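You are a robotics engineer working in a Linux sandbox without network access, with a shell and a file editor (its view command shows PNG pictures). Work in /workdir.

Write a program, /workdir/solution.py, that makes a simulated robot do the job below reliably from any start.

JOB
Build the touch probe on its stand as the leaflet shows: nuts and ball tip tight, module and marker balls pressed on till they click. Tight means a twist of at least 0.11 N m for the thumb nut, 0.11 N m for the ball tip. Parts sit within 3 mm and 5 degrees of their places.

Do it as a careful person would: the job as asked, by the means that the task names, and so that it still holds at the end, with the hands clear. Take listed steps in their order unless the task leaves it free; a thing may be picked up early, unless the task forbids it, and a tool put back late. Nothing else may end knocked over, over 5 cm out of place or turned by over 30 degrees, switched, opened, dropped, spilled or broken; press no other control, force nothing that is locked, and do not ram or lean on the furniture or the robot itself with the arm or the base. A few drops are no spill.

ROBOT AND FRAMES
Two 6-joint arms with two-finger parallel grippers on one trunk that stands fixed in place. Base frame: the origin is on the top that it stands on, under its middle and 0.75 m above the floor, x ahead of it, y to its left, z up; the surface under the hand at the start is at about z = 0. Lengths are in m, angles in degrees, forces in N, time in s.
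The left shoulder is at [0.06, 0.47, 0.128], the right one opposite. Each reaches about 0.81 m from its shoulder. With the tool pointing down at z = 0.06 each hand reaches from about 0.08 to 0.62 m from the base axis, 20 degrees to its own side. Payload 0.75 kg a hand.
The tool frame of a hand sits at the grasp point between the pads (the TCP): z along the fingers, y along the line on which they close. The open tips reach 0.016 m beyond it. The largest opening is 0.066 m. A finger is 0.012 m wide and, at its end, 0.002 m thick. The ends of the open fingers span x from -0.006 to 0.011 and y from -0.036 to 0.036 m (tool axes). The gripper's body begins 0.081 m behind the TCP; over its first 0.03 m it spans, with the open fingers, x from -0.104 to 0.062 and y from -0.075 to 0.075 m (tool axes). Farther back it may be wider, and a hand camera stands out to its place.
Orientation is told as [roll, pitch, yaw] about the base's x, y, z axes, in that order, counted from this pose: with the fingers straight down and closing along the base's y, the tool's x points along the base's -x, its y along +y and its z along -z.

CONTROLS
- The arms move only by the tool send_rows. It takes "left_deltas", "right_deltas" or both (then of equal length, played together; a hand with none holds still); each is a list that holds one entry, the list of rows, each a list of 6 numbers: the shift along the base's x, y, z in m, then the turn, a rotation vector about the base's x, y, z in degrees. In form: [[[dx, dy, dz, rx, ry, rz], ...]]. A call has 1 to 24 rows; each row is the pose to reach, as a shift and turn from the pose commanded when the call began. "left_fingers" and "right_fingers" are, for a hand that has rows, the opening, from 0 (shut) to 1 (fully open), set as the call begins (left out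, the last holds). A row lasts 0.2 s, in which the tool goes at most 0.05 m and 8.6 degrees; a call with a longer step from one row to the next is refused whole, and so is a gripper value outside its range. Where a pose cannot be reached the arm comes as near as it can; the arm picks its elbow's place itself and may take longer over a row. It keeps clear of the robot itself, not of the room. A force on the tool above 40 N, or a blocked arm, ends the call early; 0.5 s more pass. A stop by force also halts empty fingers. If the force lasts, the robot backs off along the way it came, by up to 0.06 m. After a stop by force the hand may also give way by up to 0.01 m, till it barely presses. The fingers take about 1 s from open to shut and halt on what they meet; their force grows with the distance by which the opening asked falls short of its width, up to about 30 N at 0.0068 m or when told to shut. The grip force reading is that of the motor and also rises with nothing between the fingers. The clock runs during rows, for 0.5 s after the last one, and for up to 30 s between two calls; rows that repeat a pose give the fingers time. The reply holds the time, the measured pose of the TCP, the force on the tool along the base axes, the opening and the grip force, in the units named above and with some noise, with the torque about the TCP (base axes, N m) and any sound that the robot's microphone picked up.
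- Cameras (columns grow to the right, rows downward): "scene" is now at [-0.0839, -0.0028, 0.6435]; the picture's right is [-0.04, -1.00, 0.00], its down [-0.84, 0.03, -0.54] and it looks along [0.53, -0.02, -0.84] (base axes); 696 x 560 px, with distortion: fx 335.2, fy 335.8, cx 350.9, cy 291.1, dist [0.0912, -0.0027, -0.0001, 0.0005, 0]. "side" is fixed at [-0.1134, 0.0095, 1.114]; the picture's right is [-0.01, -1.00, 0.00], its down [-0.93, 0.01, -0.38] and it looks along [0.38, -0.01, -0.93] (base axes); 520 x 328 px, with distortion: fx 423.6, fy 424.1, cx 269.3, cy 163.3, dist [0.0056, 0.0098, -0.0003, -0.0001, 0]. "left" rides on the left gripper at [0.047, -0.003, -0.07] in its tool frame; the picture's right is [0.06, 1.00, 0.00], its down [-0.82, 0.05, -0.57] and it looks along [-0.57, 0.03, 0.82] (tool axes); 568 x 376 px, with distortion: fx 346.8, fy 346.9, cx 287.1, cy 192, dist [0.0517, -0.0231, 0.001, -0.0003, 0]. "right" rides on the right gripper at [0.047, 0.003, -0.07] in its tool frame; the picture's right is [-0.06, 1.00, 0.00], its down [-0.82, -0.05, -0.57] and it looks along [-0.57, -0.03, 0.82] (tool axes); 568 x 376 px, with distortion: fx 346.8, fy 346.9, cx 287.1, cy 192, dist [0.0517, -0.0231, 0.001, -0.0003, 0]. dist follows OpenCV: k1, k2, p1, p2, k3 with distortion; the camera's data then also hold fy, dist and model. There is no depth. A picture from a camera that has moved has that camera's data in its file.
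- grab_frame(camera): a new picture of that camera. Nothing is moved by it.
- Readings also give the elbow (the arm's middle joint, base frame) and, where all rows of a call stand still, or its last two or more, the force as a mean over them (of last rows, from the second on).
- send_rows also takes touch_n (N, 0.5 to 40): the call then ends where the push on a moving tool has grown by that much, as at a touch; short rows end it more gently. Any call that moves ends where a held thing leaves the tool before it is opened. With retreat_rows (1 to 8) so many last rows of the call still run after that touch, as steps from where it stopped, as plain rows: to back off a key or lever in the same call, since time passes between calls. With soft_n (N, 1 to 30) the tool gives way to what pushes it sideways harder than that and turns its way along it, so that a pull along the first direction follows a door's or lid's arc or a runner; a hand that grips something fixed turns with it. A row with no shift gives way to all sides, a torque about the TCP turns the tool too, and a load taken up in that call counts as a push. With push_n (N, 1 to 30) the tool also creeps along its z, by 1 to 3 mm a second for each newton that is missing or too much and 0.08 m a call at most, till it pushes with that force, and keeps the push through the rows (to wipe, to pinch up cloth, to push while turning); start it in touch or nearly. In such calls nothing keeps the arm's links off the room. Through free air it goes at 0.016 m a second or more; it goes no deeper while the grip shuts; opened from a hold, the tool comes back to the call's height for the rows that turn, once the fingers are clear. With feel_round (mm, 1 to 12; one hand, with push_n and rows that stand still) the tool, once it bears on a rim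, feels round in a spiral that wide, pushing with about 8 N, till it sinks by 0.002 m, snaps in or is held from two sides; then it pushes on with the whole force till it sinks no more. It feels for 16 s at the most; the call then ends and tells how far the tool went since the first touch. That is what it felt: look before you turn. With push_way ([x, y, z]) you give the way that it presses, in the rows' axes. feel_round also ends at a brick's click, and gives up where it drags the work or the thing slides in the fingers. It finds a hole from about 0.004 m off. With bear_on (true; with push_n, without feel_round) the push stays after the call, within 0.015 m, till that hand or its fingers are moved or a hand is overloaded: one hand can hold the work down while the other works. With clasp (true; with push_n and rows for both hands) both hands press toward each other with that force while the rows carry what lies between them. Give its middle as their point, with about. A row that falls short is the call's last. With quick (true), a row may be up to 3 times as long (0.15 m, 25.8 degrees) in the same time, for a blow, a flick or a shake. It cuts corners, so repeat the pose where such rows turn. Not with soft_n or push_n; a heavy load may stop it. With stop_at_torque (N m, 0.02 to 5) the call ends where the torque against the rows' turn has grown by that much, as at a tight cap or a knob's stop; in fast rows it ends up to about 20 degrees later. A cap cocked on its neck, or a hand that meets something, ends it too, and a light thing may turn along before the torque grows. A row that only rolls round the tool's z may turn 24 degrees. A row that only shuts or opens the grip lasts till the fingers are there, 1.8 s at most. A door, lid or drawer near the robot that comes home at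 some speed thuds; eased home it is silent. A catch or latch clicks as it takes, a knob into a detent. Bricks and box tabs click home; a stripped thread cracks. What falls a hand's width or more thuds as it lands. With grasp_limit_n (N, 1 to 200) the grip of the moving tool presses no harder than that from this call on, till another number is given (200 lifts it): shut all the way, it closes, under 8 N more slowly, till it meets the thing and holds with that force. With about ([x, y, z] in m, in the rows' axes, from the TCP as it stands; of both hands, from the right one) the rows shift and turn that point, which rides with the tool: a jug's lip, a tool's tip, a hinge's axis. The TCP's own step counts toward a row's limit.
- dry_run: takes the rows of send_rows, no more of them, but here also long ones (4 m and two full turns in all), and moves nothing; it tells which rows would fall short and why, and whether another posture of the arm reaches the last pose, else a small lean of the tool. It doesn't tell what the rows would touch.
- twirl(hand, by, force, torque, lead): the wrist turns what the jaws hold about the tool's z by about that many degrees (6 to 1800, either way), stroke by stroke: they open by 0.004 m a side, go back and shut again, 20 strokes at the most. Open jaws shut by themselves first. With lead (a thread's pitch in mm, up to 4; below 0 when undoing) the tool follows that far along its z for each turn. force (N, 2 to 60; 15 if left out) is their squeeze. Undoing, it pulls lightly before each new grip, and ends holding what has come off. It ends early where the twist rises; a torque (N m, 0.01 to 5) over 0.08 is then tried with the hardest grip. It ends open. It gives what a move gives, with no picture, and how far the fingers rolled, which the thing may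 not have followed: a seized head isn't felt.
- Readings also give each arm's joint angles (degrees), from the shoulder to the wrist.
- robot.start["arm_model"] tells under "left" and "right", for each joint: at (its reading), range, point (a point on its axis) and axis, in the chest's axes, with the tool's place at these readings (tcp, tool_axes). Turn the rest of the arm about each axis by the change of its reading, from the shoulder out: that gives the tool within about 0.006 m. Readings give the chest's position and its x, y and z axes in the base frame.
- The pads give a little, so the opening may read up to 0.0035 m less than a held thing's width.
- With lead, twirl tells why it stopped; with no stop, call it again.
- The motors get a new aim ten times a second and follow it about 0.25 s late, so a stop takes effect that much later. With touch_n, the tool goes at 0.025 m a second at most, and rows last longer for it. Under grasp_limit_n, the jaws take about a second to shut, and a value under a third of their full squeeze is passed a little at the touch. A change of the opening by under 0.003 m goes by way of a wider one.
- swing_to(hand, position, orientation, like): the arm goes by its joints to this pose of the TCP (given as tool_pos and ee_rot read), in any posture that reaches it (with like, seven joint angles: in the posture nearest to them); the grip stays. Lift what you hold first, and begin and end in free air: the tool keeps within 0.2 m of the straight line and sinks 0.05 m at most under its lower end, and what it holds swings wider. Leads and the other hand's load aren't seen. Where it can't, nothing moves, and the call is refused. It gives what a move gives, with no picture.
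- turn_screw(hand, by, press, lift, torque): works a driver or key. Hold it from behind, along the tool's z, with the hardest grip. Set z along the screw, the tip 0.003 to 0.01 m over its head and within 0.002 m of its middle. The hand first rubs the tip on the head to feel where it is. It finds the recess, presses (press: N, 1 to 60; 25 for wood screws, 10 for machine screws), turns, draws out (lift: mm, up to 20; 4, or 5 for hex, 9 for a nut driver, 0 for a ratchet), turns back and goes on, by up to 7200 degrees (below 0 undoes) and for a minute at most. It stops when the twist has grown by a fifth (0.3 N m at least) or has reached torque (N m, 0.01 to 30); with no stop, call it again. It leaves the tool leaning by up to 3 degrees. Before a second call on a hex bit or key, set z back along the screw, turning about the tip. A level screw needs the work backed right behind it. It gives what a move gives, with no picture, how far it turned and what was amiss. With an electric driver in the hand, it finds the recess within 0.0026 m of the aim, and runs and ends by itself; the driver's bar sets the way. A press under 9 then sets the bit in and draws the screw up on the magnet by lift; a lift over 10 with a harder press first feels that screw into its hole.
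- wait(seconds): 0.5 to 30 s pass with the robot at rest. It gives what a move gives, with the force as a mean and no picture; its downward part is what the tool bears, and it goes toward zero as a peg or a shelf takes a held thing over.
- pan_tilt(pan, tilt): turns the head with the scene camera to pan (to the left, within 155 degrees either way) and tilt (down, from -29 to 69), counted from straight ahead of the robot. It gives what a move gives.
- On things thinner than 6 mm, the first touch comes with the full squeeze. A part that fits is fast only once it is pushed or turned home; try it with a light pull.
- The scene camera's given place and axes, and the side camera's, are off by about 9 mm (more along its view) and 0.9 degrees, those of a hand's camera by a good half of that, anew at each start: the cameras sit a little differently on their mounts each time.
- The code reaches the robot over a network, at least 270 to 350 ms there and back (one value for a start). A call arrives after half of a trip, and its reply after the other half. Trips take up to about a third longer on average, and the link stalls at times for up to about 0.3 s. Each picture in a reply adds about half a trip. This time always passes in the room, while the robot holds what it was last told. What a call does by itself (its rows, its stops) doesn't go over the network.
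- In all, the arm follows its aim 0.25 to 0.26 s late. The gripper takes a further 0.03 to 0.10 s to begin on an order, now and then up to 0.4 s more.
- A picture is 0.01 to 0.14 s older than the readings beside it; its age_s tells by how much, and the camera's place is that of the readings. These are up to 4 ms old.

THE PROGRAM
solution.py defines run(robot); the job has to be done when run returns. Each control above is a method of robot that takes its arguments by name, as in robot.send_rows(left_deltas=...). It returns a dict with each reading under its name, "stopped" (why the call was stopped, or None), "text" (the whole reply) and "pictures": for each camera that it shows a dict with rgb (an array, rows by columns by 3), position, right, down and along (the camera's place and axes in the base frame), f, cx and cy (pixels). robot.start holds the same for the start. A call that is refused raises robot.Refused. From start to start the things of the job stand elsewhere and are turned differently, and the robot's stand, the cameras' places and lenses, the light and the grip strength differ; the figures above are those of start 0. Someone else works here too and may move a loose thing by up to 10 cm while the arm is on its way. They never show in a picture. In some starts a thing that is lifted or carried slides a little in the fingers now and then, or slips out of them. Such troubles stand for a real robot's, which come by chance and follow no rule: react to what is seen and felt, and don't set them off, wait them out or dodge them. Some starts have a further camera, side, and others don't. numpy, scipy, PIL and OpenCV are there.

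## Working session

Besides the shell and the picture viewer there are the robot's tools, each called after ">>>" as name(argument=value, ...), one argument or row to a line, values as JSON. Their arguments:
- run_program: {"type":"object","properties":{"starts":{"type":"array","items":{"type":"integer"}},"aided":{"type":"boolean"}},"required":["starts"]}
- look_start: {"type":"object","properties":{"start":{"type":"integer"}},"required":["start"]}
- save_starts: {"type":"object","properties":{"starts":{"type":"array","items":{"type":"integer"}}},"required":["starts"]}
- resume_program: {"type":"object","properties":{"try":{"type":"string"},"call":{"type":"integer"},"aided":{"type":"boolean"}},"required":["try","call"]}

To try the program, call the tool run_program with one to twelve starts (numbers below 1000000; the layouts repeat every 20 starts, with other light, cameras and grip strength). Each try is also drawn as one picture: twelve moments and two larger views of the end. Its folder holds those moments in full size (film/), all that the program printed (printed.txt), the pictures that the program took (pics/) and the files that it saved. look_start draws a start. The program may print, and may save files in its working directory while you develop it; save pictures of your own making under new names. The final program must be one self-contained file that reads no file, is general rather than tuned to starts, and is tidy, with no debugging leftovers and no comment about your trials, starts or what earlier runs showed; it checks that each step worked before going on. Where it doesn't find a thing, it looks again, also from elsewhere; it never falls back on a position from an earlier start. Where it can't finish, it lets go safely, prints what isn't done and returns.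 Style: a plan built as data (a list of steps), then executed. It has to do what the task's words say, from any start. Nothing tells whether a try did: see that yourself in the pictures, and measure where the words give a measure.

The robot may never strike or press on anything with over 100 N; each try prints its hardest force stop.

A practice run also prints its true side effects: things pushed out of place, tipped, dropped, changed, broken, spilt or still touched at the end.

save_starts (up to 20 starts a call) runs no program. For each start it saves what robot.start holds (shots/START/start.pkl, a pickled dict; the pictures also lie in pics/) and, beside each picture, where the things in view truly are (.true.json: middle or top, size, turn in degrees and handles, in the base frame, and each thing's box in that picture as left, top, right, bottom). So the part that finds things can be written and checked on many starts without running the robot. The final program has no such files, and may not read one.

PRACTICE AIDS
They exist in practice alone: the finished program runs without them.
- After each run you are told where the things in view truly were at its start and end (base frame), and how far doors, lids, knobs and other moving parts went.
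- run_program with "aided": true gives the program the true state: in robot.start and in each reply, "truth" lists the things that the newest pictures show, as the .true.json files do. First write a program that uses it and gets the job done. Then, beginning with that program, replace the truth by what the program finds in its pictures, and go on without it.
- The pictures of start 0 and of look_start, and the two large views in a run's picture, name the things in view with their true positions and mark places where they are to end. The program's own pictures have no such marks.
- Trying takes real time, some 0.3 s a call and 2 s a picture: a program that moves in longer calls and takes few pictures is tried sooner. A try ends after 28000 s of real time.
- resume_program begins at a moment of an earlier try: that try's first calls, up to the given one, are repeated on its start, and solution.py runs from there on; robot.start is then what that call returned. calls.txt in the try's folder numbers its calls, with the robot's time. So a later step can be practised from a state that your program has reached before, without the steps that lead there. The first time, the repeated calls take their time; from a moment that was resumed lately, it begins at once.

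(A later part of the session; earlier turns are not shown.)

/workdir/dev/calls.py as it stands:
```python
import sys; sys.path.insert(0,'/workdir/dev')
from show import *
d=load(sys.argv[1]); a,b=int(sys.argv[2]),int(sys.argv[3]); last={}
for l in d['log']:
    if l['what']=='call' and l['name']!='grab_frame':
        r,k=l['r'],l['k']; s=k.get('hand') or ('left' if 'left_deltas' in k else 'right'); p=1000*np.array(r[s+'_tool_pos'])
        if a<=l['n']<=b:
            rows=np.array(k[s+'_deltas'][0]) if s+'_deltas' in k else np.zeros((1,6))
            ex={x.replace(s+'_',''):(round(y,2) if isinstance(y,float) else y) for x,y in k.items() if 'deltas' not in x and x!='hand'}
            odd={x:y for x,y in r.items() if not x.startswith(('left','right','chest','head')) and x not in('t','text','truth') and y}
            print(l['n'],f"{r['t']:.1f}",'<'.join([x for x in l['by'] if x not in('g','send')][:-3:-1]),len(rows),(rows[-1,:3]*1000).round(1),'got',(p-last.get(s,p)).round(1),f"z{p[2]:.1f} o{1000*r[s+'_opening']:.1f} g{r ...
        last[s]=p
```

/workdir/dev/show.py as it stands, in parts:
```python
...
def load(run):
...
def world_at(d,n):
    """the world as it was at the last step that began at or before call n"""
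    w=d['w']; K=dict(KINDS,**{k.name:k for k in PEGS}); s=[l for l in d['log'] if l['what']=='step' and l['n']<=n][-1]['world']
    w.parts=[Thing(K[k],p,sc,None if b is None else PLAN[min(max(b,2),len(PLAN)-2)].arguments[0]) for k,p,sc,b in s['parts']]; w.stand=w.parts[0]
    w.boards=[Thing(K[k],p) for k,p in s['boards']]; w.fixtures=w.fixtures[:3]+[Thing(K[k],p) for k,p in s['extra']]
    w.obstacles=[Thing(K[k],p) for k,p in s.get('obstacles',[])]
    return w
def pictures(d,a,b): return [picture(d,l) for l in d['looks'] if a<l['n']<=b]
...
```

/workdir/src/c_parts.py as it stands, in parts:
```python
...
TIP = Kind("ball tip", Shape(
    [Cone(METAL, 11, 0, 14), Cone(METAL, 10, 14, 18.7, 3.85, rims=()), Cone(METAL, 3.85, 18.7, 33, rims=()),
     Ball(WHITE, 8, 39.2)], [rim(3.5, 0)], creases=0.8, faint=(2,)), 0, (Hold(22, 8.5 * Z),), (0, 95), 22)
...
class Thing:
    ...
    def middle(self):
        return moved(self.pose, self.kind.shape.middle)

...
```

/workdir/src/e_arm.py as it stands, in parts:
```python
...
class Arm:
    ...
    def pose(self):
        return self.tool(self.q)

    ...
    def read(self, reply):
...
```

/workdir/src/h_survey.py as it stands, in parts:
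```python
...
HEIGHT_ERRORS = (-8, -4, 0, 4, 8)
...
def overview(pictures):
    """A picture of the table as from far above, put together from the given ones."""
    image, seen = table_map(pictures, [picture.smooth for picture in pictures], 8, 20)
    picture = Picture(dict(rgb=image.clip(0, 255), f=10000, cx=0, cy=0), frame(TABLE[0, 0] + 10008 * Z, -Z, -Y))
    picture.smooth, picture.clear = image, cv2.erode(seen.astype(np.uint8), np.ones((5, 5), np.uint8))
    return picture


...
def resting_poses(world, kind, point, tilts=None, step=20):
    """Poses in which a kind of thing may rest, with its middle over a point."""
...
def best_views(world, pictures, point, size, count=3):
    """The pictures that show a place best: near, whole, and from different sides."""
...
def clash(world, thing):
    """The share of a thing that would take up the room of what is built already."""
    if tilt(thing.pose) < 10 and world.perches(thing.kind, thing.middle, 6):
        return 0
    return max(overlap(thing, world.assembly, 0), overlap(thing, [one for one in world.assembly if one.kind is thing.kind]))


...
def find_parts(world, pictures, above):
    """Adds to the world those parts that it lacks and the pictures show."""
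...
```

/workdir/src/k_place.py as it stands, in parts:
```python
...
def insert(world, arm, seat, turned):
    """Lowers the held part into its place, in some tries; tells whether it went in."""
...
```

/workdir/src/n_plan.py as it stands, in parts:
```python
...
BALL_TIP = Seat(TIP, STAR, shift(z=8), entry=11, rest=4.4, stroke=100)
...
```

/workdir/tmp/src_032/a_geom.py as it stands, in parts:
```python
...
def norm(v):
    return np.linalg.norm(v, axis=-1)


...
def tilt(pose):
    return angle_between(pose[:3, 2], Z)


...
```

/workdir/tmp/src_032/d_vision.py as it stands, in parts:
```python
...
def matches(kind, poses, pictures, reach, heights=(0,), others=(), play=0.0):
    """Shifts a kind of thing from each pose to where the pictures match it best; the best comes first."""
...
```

```bash
cd /workdir && rm -rf tmp/src_033 && cp -r src tmp/src_033 && python dev/sum.py 033 -t; cat > dev/sounds.py <<'E'
import pickle,glob,sys
for f in sorted(sum([glob.glob(f'/workdir/runs/{a}*/data.pkl') for a in sys.argv[1:]],[])):
    d=pickle.load(open(f,'rb'))
    L=[l for l in d['log'] if l['what']=='call']
    print(f.split('/')[-2],[(l['n'],l['by'][-2][:7],l['r']['heard']) for l in L if l['r'].get('heard') and l['r']['heard']!='snap'], 'snaps',sum(l['r'].get('heard')=='snap' for l in L))
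E
python dev/sounds.py 033; python dev/tight.py 033
```

```text
161:38 module survey |109 L10/c6.6 4.1 click in [-0.2/0.8]
161:216 cell j0/0.38 j0/0.28 |220 look_around |232 survey |306 R0/c7.0 0.8 0.5 in [0.5/0.81]
161:855 stem j90/0.86 R90/c15.4 0.6 set_down |875 R0/c3.9 54.0 0.6 in [0.1/0.81]
162:38 module survey |109 L10/c6.0 4.5 click in [-0.4/0.86]
162:217 cell R30/c9.7 0.0 set_down |237 R0/c7.2 0.2 0.1 in [0.1/0.78]
162:350 bush j91/0.73 R90/c13.4 (f0.67 x-1 z-1 r-6) -0.9 set_down |373 R0/c5.0 11.9 -0.7 in [-0.6/0.77]
165:38 module survey |109 L0/c5.0 4.7 click in [-0.3/0.85]
165:135 ring L0/c10.2 !Mishap ['the held thing left the tool; '] |156 look_around |171 L0/c10.6 NOPICK |181 j11/0.73 L0/c10.2 40.9 0.9 in [0.7/0.76]
165:880 tip j96/0.51 j86/0.29 R90/c17.0 0.0 set_down |905 j88/0.27 L0/c4.0 4.3 in [4.1/0.77] [-0.0/0.76]
165:987 ball R0/c11.2 0.1 set_down |1007 L0/c4.7 1.9 -0.3 click in [-0.1/0.8]
165:1032 ball j0/0.08 |1036 look_around |1047 R10/c5.9 5.7 click in [0.2/0.72]
165:1074 ball R30/c13.2 0.3 set_down |1098 L10/c4.8 0.7 -0.5 click in [0.2/0.74]
173:38 module survey |109 L10/c6.3 4.4 click in [-0.2/0.86]
173:172 cell j95/0.37 j0/0.29 L20/c10.7 NOPICK |179 R20/c10.6 1.3 1.2 in [0.5/0.77]
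173:486 nut j0/0.41 L0/c4.4 NOPICK |494 j90/0.64 R90/c17.5 0.6 set_down |519 L0/c3.3 8.9 in [6.4/0.78] [0.3/0.8]
173:630 nut j90/0.02 |634 look_around |644 inf 0.3 set_down |668 !Mishap ['the held thing left the tool; '] |686 look_around |696 L0/c4.1 (f0.65 x1 z6 r0) 7.8 in [6.3/0.82] [-0.0/0.79]
173:1022 ball R0/c11.2 2.1 set_down |1046 L0/c3.5 0.2 -1.0 click in [-0.2/0.79]
175:38 module survey |109 j91/0.59  |124 j91/0.64 inf 0.5 set_down |148 j88/0.72 R90/c7.4 -2.0 set_down |175 R10/c6.1 5.5 noclick (f0.44 x-2 z-2 r-0) 3.2 3.0 noclick (f0.63 x-2 z-1 r-12) 4.4 click in [-0.2/0.8]
175:305 cell j92/0.63 R90/c7.9 -0.0 set_down |328 R0/c7.1 !Mishap ['the held thing left the tool; '] |345 look_around |355 R0/c7.1 0.6 0.3 in [0.7/0.77]
175:477 bush j92/0.72 R110/c16.8 (f0.84 x1 z-4 r-1) 3.0 set_down |503 R0/c4.6 13.8 -1.1 in [0.3/0.73]
175:956 star inf -0.2 set_down |977 R0/c6.0 2.4 0.2 in [-0.0/0.77]
175:1010 tip 31.2 R0/c4.7 NOPICK |1027 R0/c4.6 !Mishap ['the held thing left the tool; '] |1044 look_around |1054 j63/0.24 j84/0.21 |1062 look_around |1077 j30/0.24 j82/0.23 |1084 look_around |1099 j94/0.19 j81/0.28 |1107 look_around |1119 survey |1193 j0/0.12 j83/0.17 |1199 look_around |1214 j91/0.26 j81/0.23 |1221 look_around |1231 j117/0.47 j80/0.21 R110/c14.9 NOPICK |1246 j115/0.51 j18/0.21 R110/c15.9 NOPICK |1262 j115/0.45 j82/0.23 R110/c20.3 NOPICK |1278 j117/0.45 j83/0.24 R110/c20.5 NOPICK |1294 j115/0.52 j27/0.16 R90/c15.1 (f0.54 x-3 z0 r0) 0.5 set_down |1320 j95/0.47 j100/0.27  |1334 |1337 look_around
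177:38 module survey |109 L10/c7.1 4.6 click in [0.2/0.77]
177:300 bush j0/0.44 R0/c5.6 NOPICK |307 R0/c5.3 18.5 13.7 -0.9 in [0.1/0.8]
177:333 bush j92/0.04 |338 look_around |348 R0/c5.0 13.5 -0.2 in [-0.1/0.82]
177:947 ball R40/c9.0 0.5 set_down |968 R0/c3.6 0.9 0.2 click in [0.1/0.85]
033_start161 [] snaps 4
033_start162 [] snaps 4
033_start165 [] snaps 4
033_start173 [] snaps 4
033_start175 [] snaps 1
033_start177 [] snaps 4
33_start161 
  11  nut 565:59d M0.02 567:59d M0.02 [0.2 yaw173.0] 
  12  nut 674:59d M0.05 676:60d M0.03 [0.3 yaw-18.0] 
  13  nut 784:59d M0.02 786:59d M0.02 [-0.1 yaw93.0] 
  14 tighten nut 798:60d M0.02 800:60d M0.01 802:60d M0.02 804:59d M0.04 806:38d M-0.09 STOP['11'] 809:2d M-0.11 STOP['5'] [-0.4 yaw-108.0] 
  15 tighten nut 822:60d M0.11 824:58d M0.14 826:19d M-0.08 STOP['7'] 829:10d M-0.11 STOP['5'] [0.1 yaw-147.0] 
  16 tighten nut 841:60d M0.04 843:59d M-0.02 845:59d M0.12 847:25d M-0.12 STOP['8'] 850:19d M-0.11 STOP['7'] [-0.4 yaw-108.0] 
  19  tip 999:99d M0.03 [0.1 yaw151.0] 
  20 tighten tip 1011:99d M0.13 1013:3d M-0.07 STOP['5'] 1016:2d M-0.24 STOP['4'] [0.0 yaw55.0]
33_start162 
  11  nut 508:59d M0.04 510:59d M0.02 [0.5 yaw139.0] 
  12  nut 619:59d M0.05 621:59d M0.0 [0.2 yaw-89.0] 
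  13  nut 730:59d M0.04 732:59d M-0.02 [-0.3 yaw176.0] 
  14 tighten nut 744:59d M0.02 746:59d M0.03 748:60d M0.03 750:59d M0.03 752:59d M0.1 754:13d M-0.07 STOP['6'] 757:12d M-0.09 STOP['6'] [-0.4 yaw-162.0] 
  15 tighten nut 770:60d M0.04 772:59d M0.03 774:59d M0.01 776:59d M0.16 778:16d M-0.14 STOP['6'] 781:20d M-0.12 STOP['7'] [0.0 yaw22.0] 
  16 tighten nut 793:60d M0.02 795:58d M0.13 797:8d M-0.11 STOP['5'] 800:5d M-0.07 STOP['5'] [-0.4 yaw49.0] 
  19  tip 948:99d M0.03 [0.3 yaw-12.0] 
  20 tighten tip 960:99d M0.16 962:6d M-0.14 STOP['5'] 965:1d M-0.14 STOP['4'] [0.2 yaw-125.0]
33_start165 
  11  nut 517:-59d M0.04 519:-59d M0.06 [0.6 yaw-124.0] 
  12  nut 629:-59d M0.05 631:-59d M0.04 [-0.1 yaw-73.0] 
  13  nut 740:59d M0.04 742:59d M0.06 [-0.0 yaw105.0] 
  14 tighten nut 755:-59d M0.06 757:-59d M0.02 759:-59d M0.03 761:-59d M0.1 763:-7d M-0.12 STOP['5'] 766:-2d M0.04 STOP['4'] [-0.3 yaw-1.0] 
  15 tighten nut 778:-60d M0.11 780:-17d M-0.08 STOP['7'] 783:-8d M-0.14 STOP['6'] [-0.2 yaw-145.0] 
  16 tighten nut 796:60d M0.04 798:59d M-0.01 800:59d M0.04 802:51d M-0.1 STOP['13'] 805:17d M-0.15 STOP['7'] [-0.4 yaw-105.0] 
  19  tip 967:-100d M0.0 [-0.0 yaw-45.0] 
  20 tighten tip 979:-88d M-0.04 STOP['21'] 982:-10d M-0.15 STOP['5'] [-0.2 yaw-135.0]
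33_start173 
  11  nut 479:-59d M0.03 481:-59d M0.03 [0.5 yaw-137.0] 
  12  nut 623:-60d M0.03 625:-60d M-0.01 [0.3 yaw59.0] 
  13  nut 801:59d M0.02 803:59d M0.04 [-0.0 yaw115.0] 
  14 tighten nut 816:-59d M0.03 818:-59d M0.04 820:-59d M0.09 822:-43d M-0.03 STOP['12'] 825:-4d M-0.06 STOP['5'] [-0.2 yaw-6.0] 
  15 tighten nut 837:-59d M0.08 839:-59d M0.05 841:-58d M0.15 843:-16d M-0.15 STOP['6'] 846:-20d M-0.14 STOP['7'] [-0.2 yaw-122.0] 
  16 tighten nut 859:60d M-0.01 861:59d M0.09 863:32d M-0.11 STOP['10'] 866:3d M-0.15 STOP['5'] [0.0 yaw-21.0] 
  19  tip 1002:-99d M0.05 [0.1 yaw103.0] 
  20 tighten tip 1014:-92d M-0.1 STOP['22'] 1017:-11d M-0.16 STOP['5'] [-0.1 yaw9.0]
33_start175 
  11  nut 633:60d M0.07 635:60d M0.03 [0.5 yaw58.0] 
  12  nut 744:60d M0.03 746:59d M0.04 [0.1 yaw174.0] 
  13  nut 853:59d M0.08 855:59d M0.0 [-0.2 yaw103.0] 
  14 tighten nut 867:60d M0.03 869:59d M0.06 871:59d M0.04 873:60d M0.08 875:59d M0.09 877:13d M-0.03 STOP['6'] 880:14d M-0.12 STOP['7'] [-0.3 yaw125.0] 
  15 tighten nut 893:59d M0.09 895:59d M0.13 897:52d M-0.09 STOP['14'] 900:17d M-0.06 STOP['7'] [-0.0 yaw62.0] 
  16 tighten nut 912:60d M0.02 914:59d M-0.01 916:59d M0.11 918:55d M-0.12 STOP['14'] 921:24d M-0.09 STOP['8'] [-0.6 yaw-113.0] 
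  19  tip 
  19  tip 
  19  tip 
  19  tip 
  19  tip 
  19  tip 
  19  tip 
  19  tip 
  19  tip 
  19  tip 
  19  tip 
  19  tip 
  19  tip 
  19  tip 
  19  tip 
  19  tip 
  19  tip 
  19  tip 
  19  tip 
  19  tip 
  19  tip 
  19  tip
33_start177 
  11  nut 483:59d M0.06 485:59d M0.05 [0.8 yaw56.0] 
  12  nut 595:59d M-0.02 597:59d M0.07 [-0.2 yaw8.0] 
  13  nut 706:59d M0.04 708:59d M-0.01 [0.1 yaw138.0] 
  14 tighten nut 720:60d M0.03 722:60d M0.05 724:59d M0.02 726:60d M0.03 728:60d M0.06 730:59d M0.06 732:59d M0.04 734:6d M-0.06 STOP['5'] 737:4d M-0.14 STOP['5'] [-0.3 yaw26.0] 
  15 tighten nut 750:60d M0.11 752:58d M0.12 754:40d M-0.08 STOP['12'] 757:7d M-0.12 STOP['5'] [-0.1 yaw-108.0] 
  16 tighten nut 769:60d M0.03 771:59d M0.05 773:59d M0.0 775:58d M0.14 777:26d M-0.1 STOP['9'] 780:30d M-0.14 STOP['10'] [-0.5 yaw-83.0] 
  19  tip 903:99d M0.04 [-0.1 yaw103.0] 
  20 tighten tip 915:88d M-0.01 STOP['21'] 918:11d M-0.18 STOP['5'] [-0.2 yaw11.0]
```

```bash
cd /workdir && awk '$1>=1005' runs/033_start175/notes.txt | grep -v "sight_assembly\|plan_grasp" | cut -c1-190 | head -90; cat tmp/t101.py tmp/t100.py
```

```text
1006 sink to -3.0 at 0.2 miss [-0.03  0.17] askew [ 0.2 -0.   0.2] F [-0.2  2.1 10.6]
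1006 insert True
1010 seated -0.0 0.77 [-0.6 -0.1 -0.  -0.1 -0.3 -0.6] true (array([319., -50., 138.]), 0, -90.0)
1010 ==== step 19 build_in ball tip
1014 judge tip [ 455.69 -494.52   32.16] tilt 0 score 0.56 views 2 true (array([ 451., -496.,   32.]), 0, -108.0)
1025 sink to 0.0 at 31.2 miss [-3.7  -0.52] askew [-0.   1.3 -0. ] F [0.3 0.5 6.3]
1027 pick_up False opening 36.2 
1027 ==== step 19 build_in ball tip
1033 judge tip [ 458.53 -495.     33.  ] tilt 0 score 0.57 views 2 true (array([ 454., -496.,   32.]), 0, -110.0)
1040 pick_up True opening 20.3 grip-plan [-0.65  0.   -1.06 -0.05 -0.02  0.17]
1041 ! !Mishap  ['the held thing left the tool; ']
1044 ==== step 19 build_in ball tip
1054 look_around (array([ 482.1 , -274.52,  149.23]), 19)
1054 ==== step 19 build_in ball tip
1062 judge tip [ 396.71 -117.33   29.53] tilt 63 score 0.24 views 2 true (array([ 519., -410.,   14.]), 113, -51.0)
1062 judge ball [ 389.94 -110.91    7.39] tilt 84 score 0.21 views 2 true (array([ 443., -321.,   20.]), 0, 112.0)
1062 ==== step 19 build_in ball tip
1077 look_around (array([ 398.37, -121.79,   26.81]), 19)
1077 ==== step 19 build_in ball tip
1084 judge tip [294.11 -29.73  94.48] tilt 30 score 0.24 views 2 true (array([ 519., -410.,   14.]), 113, -51.0)
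1084 judge ball [282.26 -43.54  70.65] tilt 82 score 0.23 views 2 true (array([ 443., -321.,   20.]), 0, 112.0)
1084 ==== step 19 build_in ball tip
1099 look_around (array([290.78, -35.64,  93.33]), 19)
1099 ==== step 19 build_in ball tip
1107 judge tip [243.2  271.63  13.81] tilt 94 score 0.19 views 2 true (array([ 519., -410.,   14.]), 113, -51.0)
1107 judge ball [246.1  256.01  11.31] tilt 81 score 0.28 views 2 true (array([ 443., -321.,   20.]), 0, 112.0)
1107 ==== step 19 build_in ball tip
1119 look_around (array([250.  , 266.67,  23.6 ]), 18)
1119 ==== step 19 build_in ball tip
1193 find_obstacles [('leaflet', 0.52, array([212.7, 369.1,   0.5])), ('carton', 0.49, array([290.3, -68.8,   1.8])), ('bottle', 0.67, array([ 304.6, -465.3,    0. ])), ('block', 0.64, array
1193 survey 19
1193 ==== step 19 build_in ball tip
1199 judge tip [ 349.01 -104.75   36.6 ] tilt 0 score 0.12 views 2 true (array([ 519., -410.,   14.]), 113, -51.0)
1199 judge ball [ 342.85 -109.92   20.58] tilt 83 score 0.17 views 2 true (array([ 443., -321.,   20.]), 0, 112.0)
1199 ==== step 19 build_in ball tip
1214 look_around (array([337.41, -99.  ,  81.31]), 19)
1214 ==== step 19 build_in ball tip
1221 judge tip [ 639.52 -411.37   10.94] tilt 91 score 0.26 views 2 true (array([ 519., -410.,   14.]), 113, -51.0)
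1221 judge ball [ 646.74 -400.01    7.53] tilt 81 score 0.23 views 2 true (array([ 443., -321.,   20.]), 0, 112.0)
1221 ==== step 19 build_in ball tip
1231 look_around (array([ 645.45, -409.  ,    6.12]), 19)
1231 ==== step 19 build_in ball tip
1237 judge tip [ 523.05 -408.43   15.39] tilt 117 score 0.47 views 2 true (array([ 519., -410.,   14.]), 113, -51.0)
1237 judge ball [ 533.44 -405.55   10.12] tilt 80 score 0.21 views 2 true (array([ 443., -321.,   20.]), 0, 112.0)
1246 pick_up False opening 35.7 
1246 ==== step 19 build_in ball tip
1254 judge tip [ 523.36 -408.62   15.77] tilt 115 score 0.51 views 2 true (array([ 519., -410.,   14.]), 114, -50.0)
1254 judge ball [ 527.27 -407.37   20.15] tilt 18 score 0.21 views 2 true (array([ 443., -321.,   20.]), 0, 112.0)
1262 pick_up False opening 35.9 
1262 ==== step 19 build_in ball tip
1269 judge tip [ 520.57 -402.57   14.18] tilt 115 score 0.45 views 2 true (array([ 516., -405.,   14.]), 114, -18.0)
1269 judge ball [ 532.16 -399.1     6.57] tilt 82 score 0.23 views 2 true (array([ 443., -321.,   20.]), 0, 112.0)
1278 pick_up False opening 36.1 
1278 ==== step 19 build_in ball tip
1286 judge tip [ 514.98 -399.08   13.28] tilt 117 score 0.45 views 2 true (array([ 510., -401.,   14.]), 114, -10.0)
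1286 judge ball [ 525.46 -394.06    6.98] tilt 83 score 0.24 views 2 true (array([ 443., -321.,   20.]), 0, 112.0)
1294 pick_up False opening 35.9 
1294 ==== step 19 build_in ball tip
1302 judge tip [ 512.93 -401.72   15.45] tilt 115 score 0.52 views 2 true (array([ 508., -403.,   14.]), 114, -34.0)
1302 judge ball [ 518.39 -403.68   14.68] tilt 27 score 0.16 views 2 true (array([ 441., -321.,   20.]), 0, 112.0)
1310 pick_up True opening 47.0 grip-plan [-0.53  0.    0.16 -0.01 -0.16 -0.01]
1314 sight_load 0.54 [-3.14 -0.08  0.3   0.15  0.   -0.67]
1318 sink to -4.0 at 0.5 miss [-1.21  0.51] askew [0.  0.2 0.3] F [-2.2 -2.7 12.2]
1320 set_down [ 231.8 -177.9   12.2   95.  -120. ]
1320 ==== step 19 build_in ball tip
1326 judge tip [ 221.79 -198.42    8.91] tilt 95 score 0.47 views 2 true (array([ 216., -201.,   10.]), 96, 154.0)
1326 judge ball [ 226.54 -188.     15.35] tilt 100 score 0.27 views 2 true (array([ 441., -321.,   20.]), 0, 112.0)
1332 ! !Mishap  ['lost']
1334 ==== step 19 build_in ball tip
1337 ==== step 19 build_in ball tip
1348 look_around (array([ 220.66, -199.  ,    8.69]), 19)
import sys; sys.path.insert(0,'dev')
from show import *
ims=[]
for arg in sys.argv[2:]:
    run,a,b,xyz=arg.split(':'); d=load(run)
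    for p in pictures(d,int(a),int(b))[:4]:
        at=np.array([float(v) for v in xyz.split(',')]); ims.append(draw(p,[],300/float(sys.argv[1])/p.scale(at),crop=300,at=at,text=f'{run[-3:]} {p.n}',g=.6))
save(ims,4)
import sys; sys.path.insert(0,'dev')
from show import *
import re
for spec in sys.argv[1:]:
    run,a,b=spec.split(':'); d=load(run); done=set()
    for l in d['log']:
        if l['what']=='step': n0=l['n']; i=l['i']
        if l['what']=='note' and l['text'].startswith('judge') and int(a)<=l['n']<=int(b) and l['n'] not in done:
            done.add(l['n']); w=world_at(d,n0); kind=[k for k in KIT if k.name.split()[-1]==l['text'].split()[1]][0]; w.seat=PLAN[i].arguments[0]; w.fallen={kind}
            at=np.array([float(x) for x in re.findall(r'-?\d+\.?\d*',l['text'])[:3]]); P=pictures(d,n0,l['n'])[-2:]
            part=min([o for o in w.loose if o.kind is kind],key=lambda o:norm(o.middle-at)); part.tries=2; t=time.time()
            r=judge(w,part,P,kind); print(l['n'],r.middle,round(tilt(r.pose)),round(r.score,2),in_place(w,r,w.seat),f'{time.time()-t:.0f}s |',l['text'][l['text'].index('tilt'):])
```

```bash
cd /workdir && python dev/calls.py 033_start175 1011 1045 | cut -c1-170; python dev/calls.py 033_start175 1238 1246 | cut -c1-170;  python dev/calls.py 033_start175 1255 1262 | cut -c1-170; python dev/calls.py 033_start175 1326 1338 | cut -c1-170; awk '$1>=1320' runs/033_start175/notes.txt | grep plan_grasp;  python tmp/t101.py 90 033_start175:1231:1246:519,-410,14 033_start175:1246:1262:519,-410,14 033_start175:1320:1337:216,-201,10
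```

```text
1011 2268.0 move<fly 14 [  54.6 -417.5 -171.5] got [  51.1 -420.2 -161.5] z98.1 o65.5 g0 F [5.1, -2.2, 0.2] {'fingers': 1.0} 
1013 2271.7 move<fly 12 [-30.7  65.8  27.1] got [-29.7  65.8  27.3] z125.4 o65.5 g0 F [5.2, 0.7, 0.5] {'fingers': 1.0} 
1015 2276.1 move<fly 4 [ 56.8   8.4 -43.2] got [ 51.1   7.1 -40.5] z84.9 o43.5 g0 F [-3.9, -0.6, 0.1] {'fingers': 0.67} 
1016 2278.9 land<land 10 [ -2.2  -0.9 -17. ] got [  3.    0.7 -14.2] z70.7 o43.5 g0 F [-1.4, -0.5, 0.3]  
1018 2282.3 land<land 10 [ -1.7   1.6 -25.4] got [ -1.9   3.2 -24.3] z46.4 o35.5 g0 F [0.3, 0.5, 2.2] {'fingers': 0.55} 
1019 2285.1 land<land 10 [  0.1  -0.6 -15.7] got [ -0.9  -0.6 -16.3] z30.1 o35.5 g0 F [-0.6, -0.2, 1.7]  
1020 2287.9 land<land 10 [ 0.4 -0.3  0.1] got [ 1.5 -0.2  1.2] z31.3 o35.5 g0 F [0.9, -1.0, 2.1]  
1021 2289.3 set_fingers<pick_up 2 [0. 0. 0.] got [-0.9 -0.2 -2.9] z28.4 o20.6 g22 F [-4.1, 0.5, 0.9] {'fingers': 0.0} 
1022 2291.5 move<back_off 7 [ 2.5  0.2 45.1] got [-0.1 -0.2 33. ] z61.4 o14.5 g23 F [0.3, -0.7, 0.1]  
1023 2292.9 lower<sink 3 [ 0.2  0.1 -5. ] got [1.5 0.  0.6] z62.0 o14.5 g23 F [2.7, 1.1, 0.5]  
1024 2294.4 lower<sink 3 [ 0.1  0.1 -5. ] got [ 1.1 -0.1 -0.9] z61.1 o14.5 g22 F [2.7, -0.6, 0.6]  
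1025 2295.8 lower<sink 3 [ 0.1  0.1 -5. ] got [ 0.8  0.1 -1.5] z59.6 o14.5 g24 F [0.3, 0.5, 6.3]  
1026 2297.2 set_fingers<let_go 2 [0. 0. 0.] got [ 0.1 -0.2 -0.8] z58.8 o36.2 g0 F [-1.1, -0.2, 1.1] {'fingers': 0.55} 
1027 2299.4 move<back_off 7 [ 1.5 -0.7 50.7] got [-1.   0.2 38.2] z97.0 o36.2 g0 F [0.4, -0.1, -4.5]  
1028 2303.5 move<fly 16 [-107.6  372.4  135.8] got [-105.4  370.6  144.8] z241.8 o65.8 g0 F [-3.6, -5.7, -3.5] {'fingers': 1.0} 
1030 2310.3 move<fly 14 [  81.9 -446.8 -111.9] got [  83.5 -445.9 -114.1] z127.7 o65.8 g0 F [5.4, -2.1, 0.2] {'fingers': 1.0} 
1032 2314.0 move<fly 12 [-31.4  67.1  27.4] got [-31.3  66.2  29.2] z156.9 o65.8 g0 F [4.7, 0.3, 0.3] {'fingers': 1.0} 
1034 2318.5 move<fly 6 [ 57.8   8.6 -74.9] got [ 51.    9.3 -72.2] z84.7 o44.0 g0 F [-3.7, -0.4, -0.2] {'fingers': 0.67} 
1035 2321.3 land<land 10 [ -2.3  -0.9 -16.9] got [  3.2   0.2 -14.1] z70.6 o44.0 g0 F [-0.9, 1.0, 0.6]  
1037 2324.7 land<land 10 [  0.6   0.1 -25.6] got [ -0.4   0.8 -25.3] z45.3 o36.3 g0 F [0.5, -0.5, 1.1] {'fingers': 0.55} 
1038 2327.5 land<land 10 [  0.6  -0.1 -15.3] got [  1.   -1.  -15.8] z29.5 o36.3 g0 F [0.3, -0.4, 1.1]  
1039 2328.9 set_fingers<pick_up 2 [0. 0. 0.] got [-0.4 -0.1 -0.6] z28.9 o20.3 g23 F [-0.8, 0.1, 3.2] {'fingers': 0.0} 
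1040 2331.1 move<back_off 7 [ 2.7 -0.3 46.6] got [-1.1 -1.4 34. ] z62.9 o20.3 g23 F [-0.3, -0.3, -3.8]  
1041 2333.8 move<fly 15 [-124.9  451.5  126.8] got [ 26.5 221.1  81.8] z144.7 o0.4 g18 F [6.5, 2.0, 1.1]  {'stopped': 'stopped in row 9 (right hand): the held thing left 
1042 2334.8 renew_aim<set_fingers 1 [0. 0. 0.] got [-1.4  2.1 -0.5] z144.2 o0.4 g18 F [-1.0, -2.4, -1.3] {'position': [0.4831720712573041, -0.27579902794088074, 0.1532215
1043 2336.4 set_fingers<let_go 2 [0. 0. 0.] got [ 0.4 -0.8  0. ] z144.2 o30.0 g0 F [-2.7, -1.4, -1.7] {'fingers': 0.45} 
1044 2338.4 move<back_off 6 [-0.8  1.4 40.9] got [ 0.1 -0.1 32.5] z176.7 o30.0 g0 F [-0.9, -0.1, -2.7]  
1045 2341.1 move<fly 9 [-209.1  175.2   62.5] got [-205.8  177.9   62.8] z239.5 o65.9 g0 F [0.2, -0.1, -1.6] {'fingers': 1.0} 
1238 2869.2 move<fly 5 [ 56.1  11.7 -35.1] got [ 58.1  11.8 -28.7] z79.2 o43.8 g0 F [-6.6, -1.6, -0.7] {'fingers': 0.67} 
1239 2872.0 land<land 10 [ -0.9  -1.7 -17. ] got [  1.2   0.9 -12.2] z67.0 o43.8 g0 F [0.7, 0.6, 1.6]  
1241 2875.3 land<land 10 [ -5.3  -2.6 -24.1] got [ -6.   -3.2 -26. ] z41.0 o36.0 g0 F [-1.6, -0.7, -0.2] {'fingers': 0.55} 
1242 2878.2 land<land 10 [  0.5   0.4 -13.8] got [ -0.3   0.7 -12. ] z29.0 o36.0 g0 F [0.1, -0.5, 1.8]  
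1243 2881.0 land<land 10 [ 0.4 -0.  -0.5] got [ 1.3  0.3 -1.3] z27.7 o36.0 g0 F [-0.6, -0.2, 1.1]  
1244 2882.6 set_fingers<pick_up 2 [0. 0. 0.] got [-0.1 -0.2 -0.3] z27.4 o16.7 g23 F [0.0, -0.5, 2.9] {'fingers': 0.0} 
1245 2884.0 set_fingers<let_go 2 [0. 0. 0.] got [-0.1  0.  -0.1] z27.3 o35.7 g0 F [-1.5, -0.9, 0.0] {'fingers': 0.55} 
1246 2886.2 move<back_off 7 [ 3.9  2.2 53.7] got [ 0.4 -0.3 38.1] z65.4 o35.7 g0 F [2.9, 0.0, -2.6]  
1255 2915.2 move<fly 24 [ 55.6  -5.9 -24.8] got [ 55.4  -3.1 -22.1] z78.8 o43.8 g0 F [-5.3, -0.6, -0.4] {'fingers': 0.67} 
1256 2918.0 land<land 10 [ -1.2  -0.9 -17. ] got [  1.   -0.7 -15.1] z63.7 o43.8 g0 F [1.0, 0.7, 1.3]  
1258 2921.4 land<land 10 [ -5.1   7.4 -23.3] got [ -3.9   7.7 -21.4] z42.3 o36.2 g0 F [0.8, 0.1, 1.2] {'fingers': 0.55} 
1259 2924.2 land<land 10 [ -1.   -0.1 -16.1] got [ -1.1  -0.2 -16.1] z26.2 o36.2 g0 F [-0.2, 0.2, 1.5]  
1260 2926.0 set_fingers<pick_up 2 [0. 0. 0.] got [ 3.3 -0.1  4.7] z30.9 o0.0 g18 F [1.3, -0.3, 7.6] {'fingers': 0.0} 
1261 2927.6 set_fingers<let_go 2 [0. 0. 0.] got [-2.1 -0.5 -4.7] z26.2 o35.9 g0 F [-0.2, 0.2, 1.2] {'fingers': 0.55} 
1262 2929.8 move<back_off 7 [ 7.1 -3.7 54.2] got [ 1.2 -2.5 35.1] z61.3 o35.9 g0 F [-0.2, 0.6, -3.0]  
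1327 3105.5 move<fly 24 [ -4.   36.4 -41.9] got [ -7.5  37.  -41.6] z60.4 o43.9 g0 F [3.0, 1.7, -1.3] {'fingers': 0.67} 
1328 3106.7 move<fly 2 [ 4.  -4.  -2.3] got [ 4.5 -3.3 -1. ] z59.4 o43.9 g0 F [2.6, 1.9, 0.0] {'fingers': 0.67} 
1329 3109.5 land<land 10 [ -2.4  -0.5 -21.5] got [  0.9  -1.3 -17.2] z42.2 o43.9 g0 F [0.9, -0.7, 2.0]  
1331 3112.9 land<land 10 [  2.2  29.5 -13.8] got [  1.7  28.8 -15.7] z26.5 o35.9 g0 F [0.9, 1.1, 1.7] {'fingers': 0.55} 
1332 3115.7 land<land 10 [ -0.2   1.3 -12.9] got [ -1.7   0.9 -11.3] z15.2 o35.1 g0 F [-5.0, -7.8, 14.1]  
1333 3117.1 set_fingers<let_go 2 [0. 0. 0.] got [-2.8  1.3  0.9] z16.1 o41.4 g0 F [-7.8, -7.3, 15.4] {'fingers': 0.65} 
1334 3119.3 move<back_off 7 [ -5.  -15.7  43.7] got [ -3.6 -15.9  37.1] z53.2 o43.3 g0 F [2.1, 1.8, -2.1]  
1335 3124.4 move<fly 21 [  42.  -274.2  209.7] got [  45.  -271.5  208.4] z261.6 o43.3 g0 F [0.5, 1.3, -2.1]  
1336 3128.1 move<fly 14 [  20.8 -436.2  -37. ] got [  22.  -431.7  -44.2] z225.2 o66.1 g0 F [-1.9, 5.2, -2.5] {'fingers': 1.0} 
1338 3132.2 move<fly 6 [-34.7 -33.7  -0.4] got [-35.5 -36.1   1.1] z226.3 o66.1 g0 F [-2.8, 7.4, -4.1] {'fingers': 1.0} 
1322 plan_grasp tip cost inf
1326 plan_grasp tip cost inf
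1326 plan_grasp tip cost inf
1326 plan_grasp tip cost 30.6 left open 29 lean 110
1326 plan_grasp tip cost 11.7 right open 36 lean 50
1326 plan_grasp tip cost 6.4 right open 61.2 lean 90
```

View /workdir/tmp/a.png

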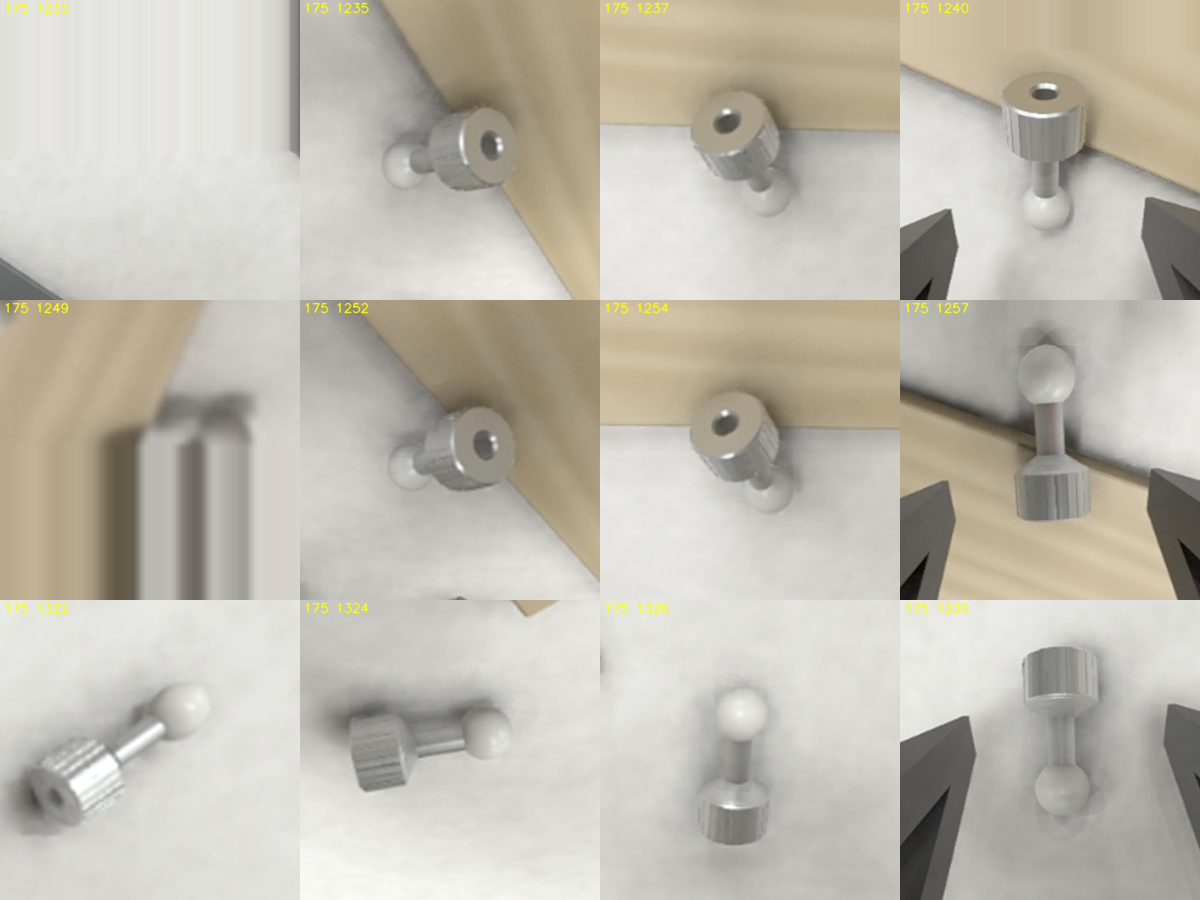

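```bash
cd /workdir && cat tmp/t92.py; python tmp/t92.py 033_start175:1329:1335; python - <<'E'
import sys; sys.path.insert(0,'/workdir/dev')
from show import *
d=load('033_start175'); a=d['w'].arms[1]
for l in d['log']:
    if l['what']=='call' and 1329<=l['n']<=1334 and l['name']=='send_rows':
        a.read(l['r']); print(l['n'],a.pose[:3,3],a.pose[:3,2],a.pose[:3,0],l['r']['right_moment'],l['r']['right_ft_force'])
    if l['what']=='land' and 1329<=l['n']<=1334: print(l)
    if l['what']=='call' and l['n'] in(1330,1337,1339,1341,1343,1345,1347): print(l['n'],[ (t['centre'],t.get('tilt'),t.get('yaw')) for t in l['r'].get('truth') or [] if t['name']=='ball tip'])
E
```

```text
import sys; sys.path.insert(0,'dev')
from show import *
for spec in sys.argv[1:]:
    run,a,b=spec.split(':'); d=load(run); w=world_at(d,int(a))
    for l in d['log']:
        if l['what']=='call' and int(a)<=l['n']<=int(b) and l['name']=='send_rows':
            arm=w.arms['right_deltas' in l['k']]; arm.read(l['r']); B=arm.balls(arm.q,arm.opening); H=hand_balls(round(arm.opening))
            out=[]
            g=B[:,2]-B[:,3]; 
            for name,g in [('table',g)]+[(t.kind.name,t.distance(B[:,:3])-B[:,3]) for t in w.fixtures+w.boards+w.parts]:
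                for sel in (np.r_[H[:,2]>-20,[False]*3],np.r_[H[:,2]<=-20,[True]*3]):
                    i=np.flatnonzero(sel)[g[sel].argmin()]
                    if g[i]<22: out.append(f"{name[-6:]} {g[i]:.0f}@{H[i].round(0) if i<len(H) else 'fore'}")
            print(l['n'],'F',l['r'][arm.side+'_ft_force'],'M',l['r'][arm.side+'_moment'],'p',arm.pose[:3,3].round(0),'z',arm.pose[:3,2],'q',arm.q.round(0),out[:8])
1329 F [0.9, -0.7, 2.0] M [0.07, 0.04, 0.09] p [ 222. -224.   46.] z [ 0.16  0.71 -0.68] q [ 41. -89. 146.  98.  29.  68.] []
1331 F [0.9, 1.1, 1.7] M [-0.11, -0.05, -0.04] p [ 224. -197.   29.] z [ 0.16  0.71 -0.69] q [ 48. -81. 143. 114.  26.  57.] ['table 13@[-1. 19. 14.  1.]', 'board 21@[ -8.  29. -22.   7.]', 'll tip 5@[-1. 19. 14.  1.]']
1332 F [-5.0, -7.8, 14.1] M [-0.34, -0.2, -0.25] p [ 223. -196.   17.] z [ 0.16  0.71 -0.68] q [ 47. -78. 144. 122.  29.  48.] ['table 1@[-1. 19. 14.  1.]', 'table 12@[ -8.  29. -22.   7.]', 'board 20@[ -6.  26. -12.   6.]', 'board 9@[-10.  32. -34.  10.]', 'll tip 5@[ 8. 19. 14.  1.]', 'll tip 17@[-13.  24. -22.   2.]']
1333 F [-7.8, -7.3, 15.4] M [-0.23, -0.25, -0.16] p [ 221. -195.   18.] z [ 0.16  0.72 -0.68] q [ 48. -78. 144. 122.  29.  47.] ['table 1@[-1. 22. 14.  1.]', 'table 12@[ -8.  32. -22.   7.]', 'board 20@[ -6.  29. -12.   6.]', 'board 9@[-10.  35. -34.  10.]', 'll tip 5@[ 8. 22. 14.  1.]', 'll tip 17@[-13.  27. -22.   2.]']
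1334 F [2.1, 1.8, -2.1] M [0.08, 0.06, 0.02] p [ 215. -209.   57.] z [ 0.16  0.72 -0.67] q [ 46. -91. 145.  98.  26.  72.] []
1335 F [0.5, 1.3, -2.1] M [0.04, -0.14, 0.04] p [ 247. -466.  260.] z [-0.    0.01 -1.  ] q [   4. -111.  102.   -5.  100.    2.] []
1329 [ 222.08 -224.18   46.18] [ 0.16  0.71 -0.68] [0.48 0.55 0.69] [0.07, 0.04, 0.09] [0.9, -0.7, 2.0]
{'what': 'land', 'n': 1329, 'miss': array([ 2.56, -0.51,  2.24]), 'k': 1, 'free': True, 'by': 'pick_up'}
1330 [([0.216, -0.201, 0.01], 96, 154.0)]
1331 [ 224.27 -196.76   29.19] [ 0.16  0.71 -0.69] [0.49 0.55 0.68] [-0.11, -0.05, -0.04] [0.9, 1.1, 1.7]
{'what': 'land', 'n': 1331, 'miss': array([-0.49, -1.12, -2.31]), 'k': 2, 'free': True, 'by': 'pick_up'}
1332 [ 223.3  -196.45   17.19] [ 0.16  0.71 -0.68] [0.49 0.54 0.68] [-0.34, -0.2, -0.25] [-5.0, -7.8, 14.1]
1333 [ 220.56 -195.1    18.05] [ 0.16  0.72 -0.68] [0.48 0.54 0.69] [-0.23, -0.25, -0.16] [-7.8, -7.3, 15.4]
1334 [ 215.28 -208.72   57.49] [ 0.16  0.72 -0.67] [0.47 0.54 0.7 ] [0.08, 0.06, 0.02] [2.1, 1.8, -2.1]
1337 [([0.216, -0.201, 0.01], 96, 154.0)]
1339 [([0.216, -0.201, 0.01], 96, 154.0)]
1341 [([0.216, -0.201, 0.01], 96, 154.0)]
1343 [([0.216, -0.201, 0.01], 96, 154.0)]
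1345 [([0.216, -0.201, 0.01], 96, 154.0)]
1347 [([0.216, -0.201, 0.01], 96, 154.0)]
```

```bash
cd /workdir && cat dev/t_search.py; cat tmp/t80.py; python tmp/t80.py 2>&1 | tail -30
```

```text
"""python dev/t_search.py PART/OF [RUN:n ...] : repeats the recorded look_around searches"""
import sys; sys.path.insert(0,'/workdir/dev')
from show import *
import re,h_survey
def cases(runs):
    for run in runs:
        d=load(run); lost=set(); notes=[l for l in d['log'] if l['what']=='note']; seen=[]
        for l in d['log']:
            if l['what']=='step': n0,i=l['n'],l['i']
            if l['what']=='note' and 'Mishap' in l['text'] and ('lost' in l['text'] or 'left the' in l['text']): lost.add(PLAN[i].arguments[0].kind)
            if l['what']=='note' and l['text'].startswith('look_around'):
                if ONLY and f"{run[9:]}:{l['n']}" not in ONLY: continue
                w=world_at(d,n0); w.seat=PLAN[i].arguments[0]; kind=w.seat.kind; w.fallen=set(lost); w.phantoms=[]
                T=[t for c in d['log'] if c['what']=='call' and n0<c['n']<=l['n'] for t in c['r'].get('truth') or [] if t['name']==kind.name]
                T=[(1000*np.array(t['centre']),t['tilt']) for t in T if all(norm(1000*np.array(t['centre'])-p.middle)>20 for p in w.parts if p.kind is kind)]
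                if not T and kind is MARKER:
                    J=[[float(x) for x in re.findall(r'-?\d+\.?\d*',m['text'])[:5]] for m in notes if m['n']>l['n'] and m['text'].startswith('judge ball')]
                    T=[(np.array(j[:3]),j[3]) for j in J if j[4]>.5 and all(norm(j[:3]-p.middle)>20 for p in w.parts if p.kind is kind)]
                if not T or sum(k is kind and norm(p-T[0][0])<5 for k,p in seen)>1: continue
                seen.append((kind,T[0][0]))
                N={c['n'] for c in d['log'] if c['what']=='call' and 'look_around' in c['by']}
                yield f"{run[9:]}:{l['n']}",w,kind,[p for p in pictures(d,n0,l['n']) if p.n in N],T[0]
ONLY=[a for a in sys.argv[2:] if ':' in a]
RUNS=[r[14:] for r in sorted(glob.glob('/workdir/runs/031*')+glob.glob('/workdir/runs/029*')) if not ONLY or any(r[23:]==o.split(':')[0] for o in ONLY)]
if __name__=='__main__':
    k,m=map(int,sys.argv[1].split('/'))
    for name,w,kind,P,(at,tl) in cases(RUNS[k::m]):
        t=time.time(); old=list(w.parts); find_parts(w,P,overview(P)); new=[p for p in w.parts if p not in old and p.kind is kind]
        ok=any(norm(p.middle-at)<(32 if kind in(STAR,PLATE) else 15) for p in new)
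        print('ok ' if ok else 'BAD',name,kind.name[-5:],at.round(),tl,'| got',[(p.middle.round(),round(tilt(p.pose)),round(float(p.score),2)) for p in new],f'{time.time()-t:.0f}s',flush=True)
import pickle,glob,numpy as np,re
tot=0
for run in sorted(glob.glob('runs/0*')):
    if int(run[5:8])<11: continue
    try: d=pickle.load(open(run+'/data.pkl','rb'))
    except Exception: continue
    log=d['log']; kind=None; picks=0; out=[]; t0=0
    for i,l in enumerate(log):
        if l['what']=='note':
            if l['text'].startswith('===='): kind=' '.join(l['text'].split()[-2:])
            if l['text'].startswith('pick_up True'): picks+=1
        if l['what']=='call' and l['name']=='send_rows':
            s='left' if 'left_deltas' in l['k'] else 'right'
            if l['k'].get(s+'_fingers')==0: t0=l['r']['t']; held=l['r'][s+'_opening']>0.004
            elif l['k'].get(s+'_fingers'): held=False
            elif t0 and held and l['r'][s+'_opening']<0.003:
                held=False; p=1000*np.array(l['r'][s+'_tool_pos']); after=None
                for m in log[i+1:i+90]:
                    if m['what']=='note' and m['text'].startswith('judge'): after=m['text'].split('true')[-1][:60]; break
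                out.append(f"\n    {l['n']} {kind} at {p.round()} dt {l['r']['t']-t0:.0f} {[x for x in l['by'] if x not in ('g','send','move','land')][-2:]} -> {after}")
    print(run[5:],picks,*out)
030_start126 3
030_start129 3
031_start124 12 
    517 tool plate at [325. -43. 174.] dt 9 ['travel', 'fly'] ->  (array([319., -37., 130.]), 1, 34.0)
031_start127 32 
    840 thumb nut at [305. -22. 136.] dt 5 ['travel', 'fly'] ->  (array([238., -42.,  10.]), 55, 72.0) 
    1021 ball tip at [ 353. -592.   75.] dt 2 ['travel', 'fly'] ->  (array([ 346., -591.,   24.]), 0, -8.0)
031_start130 5
031_start134 4
031_start136 31
031_start137 30
032_start140 18
032_start142 21
032_start147 20
032_start151 20
032_start156 26 
    185 load cell at [421. -61.  54.] dt 5 ['travel', 'fly'] ->  (array([458., -59.,   7.]), 0, 177.0) 
    489 thumb nut at [ 349. -149.   70.] dt 5 ['travel', 'fly'] ->  (array([453.,  47.,   8.]), 0, 27.0) 
    1001 marker star at [415. 214.  55.] dt 3 ['pick_up', 'back_off'] ->  (array([398., 236.,  15.]), 0, -108.0)
032_start159 18
033_start161 19
033_start162 20
033_start165 22 
    153 sensor ring at [275.  80. 137.] dt 15 ['travel', 'fly'] ->  (array([358., 136.,  15.]), 12, 44.0)
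033_start173 21 
    683 thumb nut at [403. 222.  56.] dt 3 ['sink', 'lower'] ->  (array([405., 225.,   8.]), 0, -122.0)
033_start175 22 
    342 load cell at [ 225. -202.   58.] dt 3 ['travel', 'fly'] ->  (array([ 224., -206.,    7.]), 0, -86.0) 
    1041 ball tip at [ 482. -276.  145.] dt 5 ['travel', 'fly'] ->  (array([ 519., -410.,   14.]), 113, -51.0)
033_start177 19
```

```bash
cd /workdir && cat > tmp/t122.py <<'E'
import sys; sys.path.insert(0,'/workdir/dev')
from show import *
import h_survey
d=load('033_start175')
at=np.array([523,-408,0.])
for a,b in ((1044,1054),(1119,1193),(1221,1231)):
    w=world_at(d,a); w.seat=BALL_TIP; w.fallen={TIP}; P=pictures(d,a,b)
    V=best_views(w,P,at,9,4); print(a,len(P),'views',len(V))
    if V:
        for lean in (95,115,120):
            m=matches(TIP,resting_poses(w,TIP,at,[lean]),V,20,HEIGHT_ERRORS,[],0.8)[0]; print(lean,m.middle,m.score)
    seen=[]
    _o=h_survey.overlap
    def ov(t,o,*a,**k):
        if not a and not k and o==w.loose: seen.append(t); return 1
        return _o(t,o,*a,**k)
    h_survey.overlap=ov; t=time.time(); find_parts(w,P,overview(P)); h_survey.overlap=_o
    out=[]
    for s in seen:
        if s.kind is TIP and not clash(w,s) and not _o(s,w.loose) and all(norm(s.middle-o.middle)>20 for o in out): out.append(s)
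    print(round(time.time()-t),[(o.middle.round(),round(tilt(o.pose)),round(float(o.score),2)) for o in out[:12]],len(out))
E
python tmp/t122.py
```

```text
1044 5 views 3
95 [ 528.38 -409.54   18.12] 0.33886254
115 [ 525.96 -409.48   14.44] 0.47885227
120 [ 523.71 -408.     19.71] 0.42114508
11 [(array([422.,  -6.,  10.]), 95, 0.31)] 1
1119 35 views 4
95 [ 527.14 -408.69   18.12] 0.28613424
115 [ 525.   -410.     14.44] 0.38589114
120 [ 525.   -410.67   11.71] 0.3568103
80 [(array([364., -35.,  82.]), 30, 0.32), (array([545., 123.,  28.]), 0, 0.31), (array([292., -93.,  78.]), 95, 0.31)] 3
1221 5 views 4
95 [ 525.67 -410.     18.12] 0.35534766
115 [ 524.94 -410.58   14.44] 0.46129107
120 [ 524.25 -410.5    15.71] 0.44837248
6 [(array([ 526., -410.,   18.]), 95, 0.38)] 1
```

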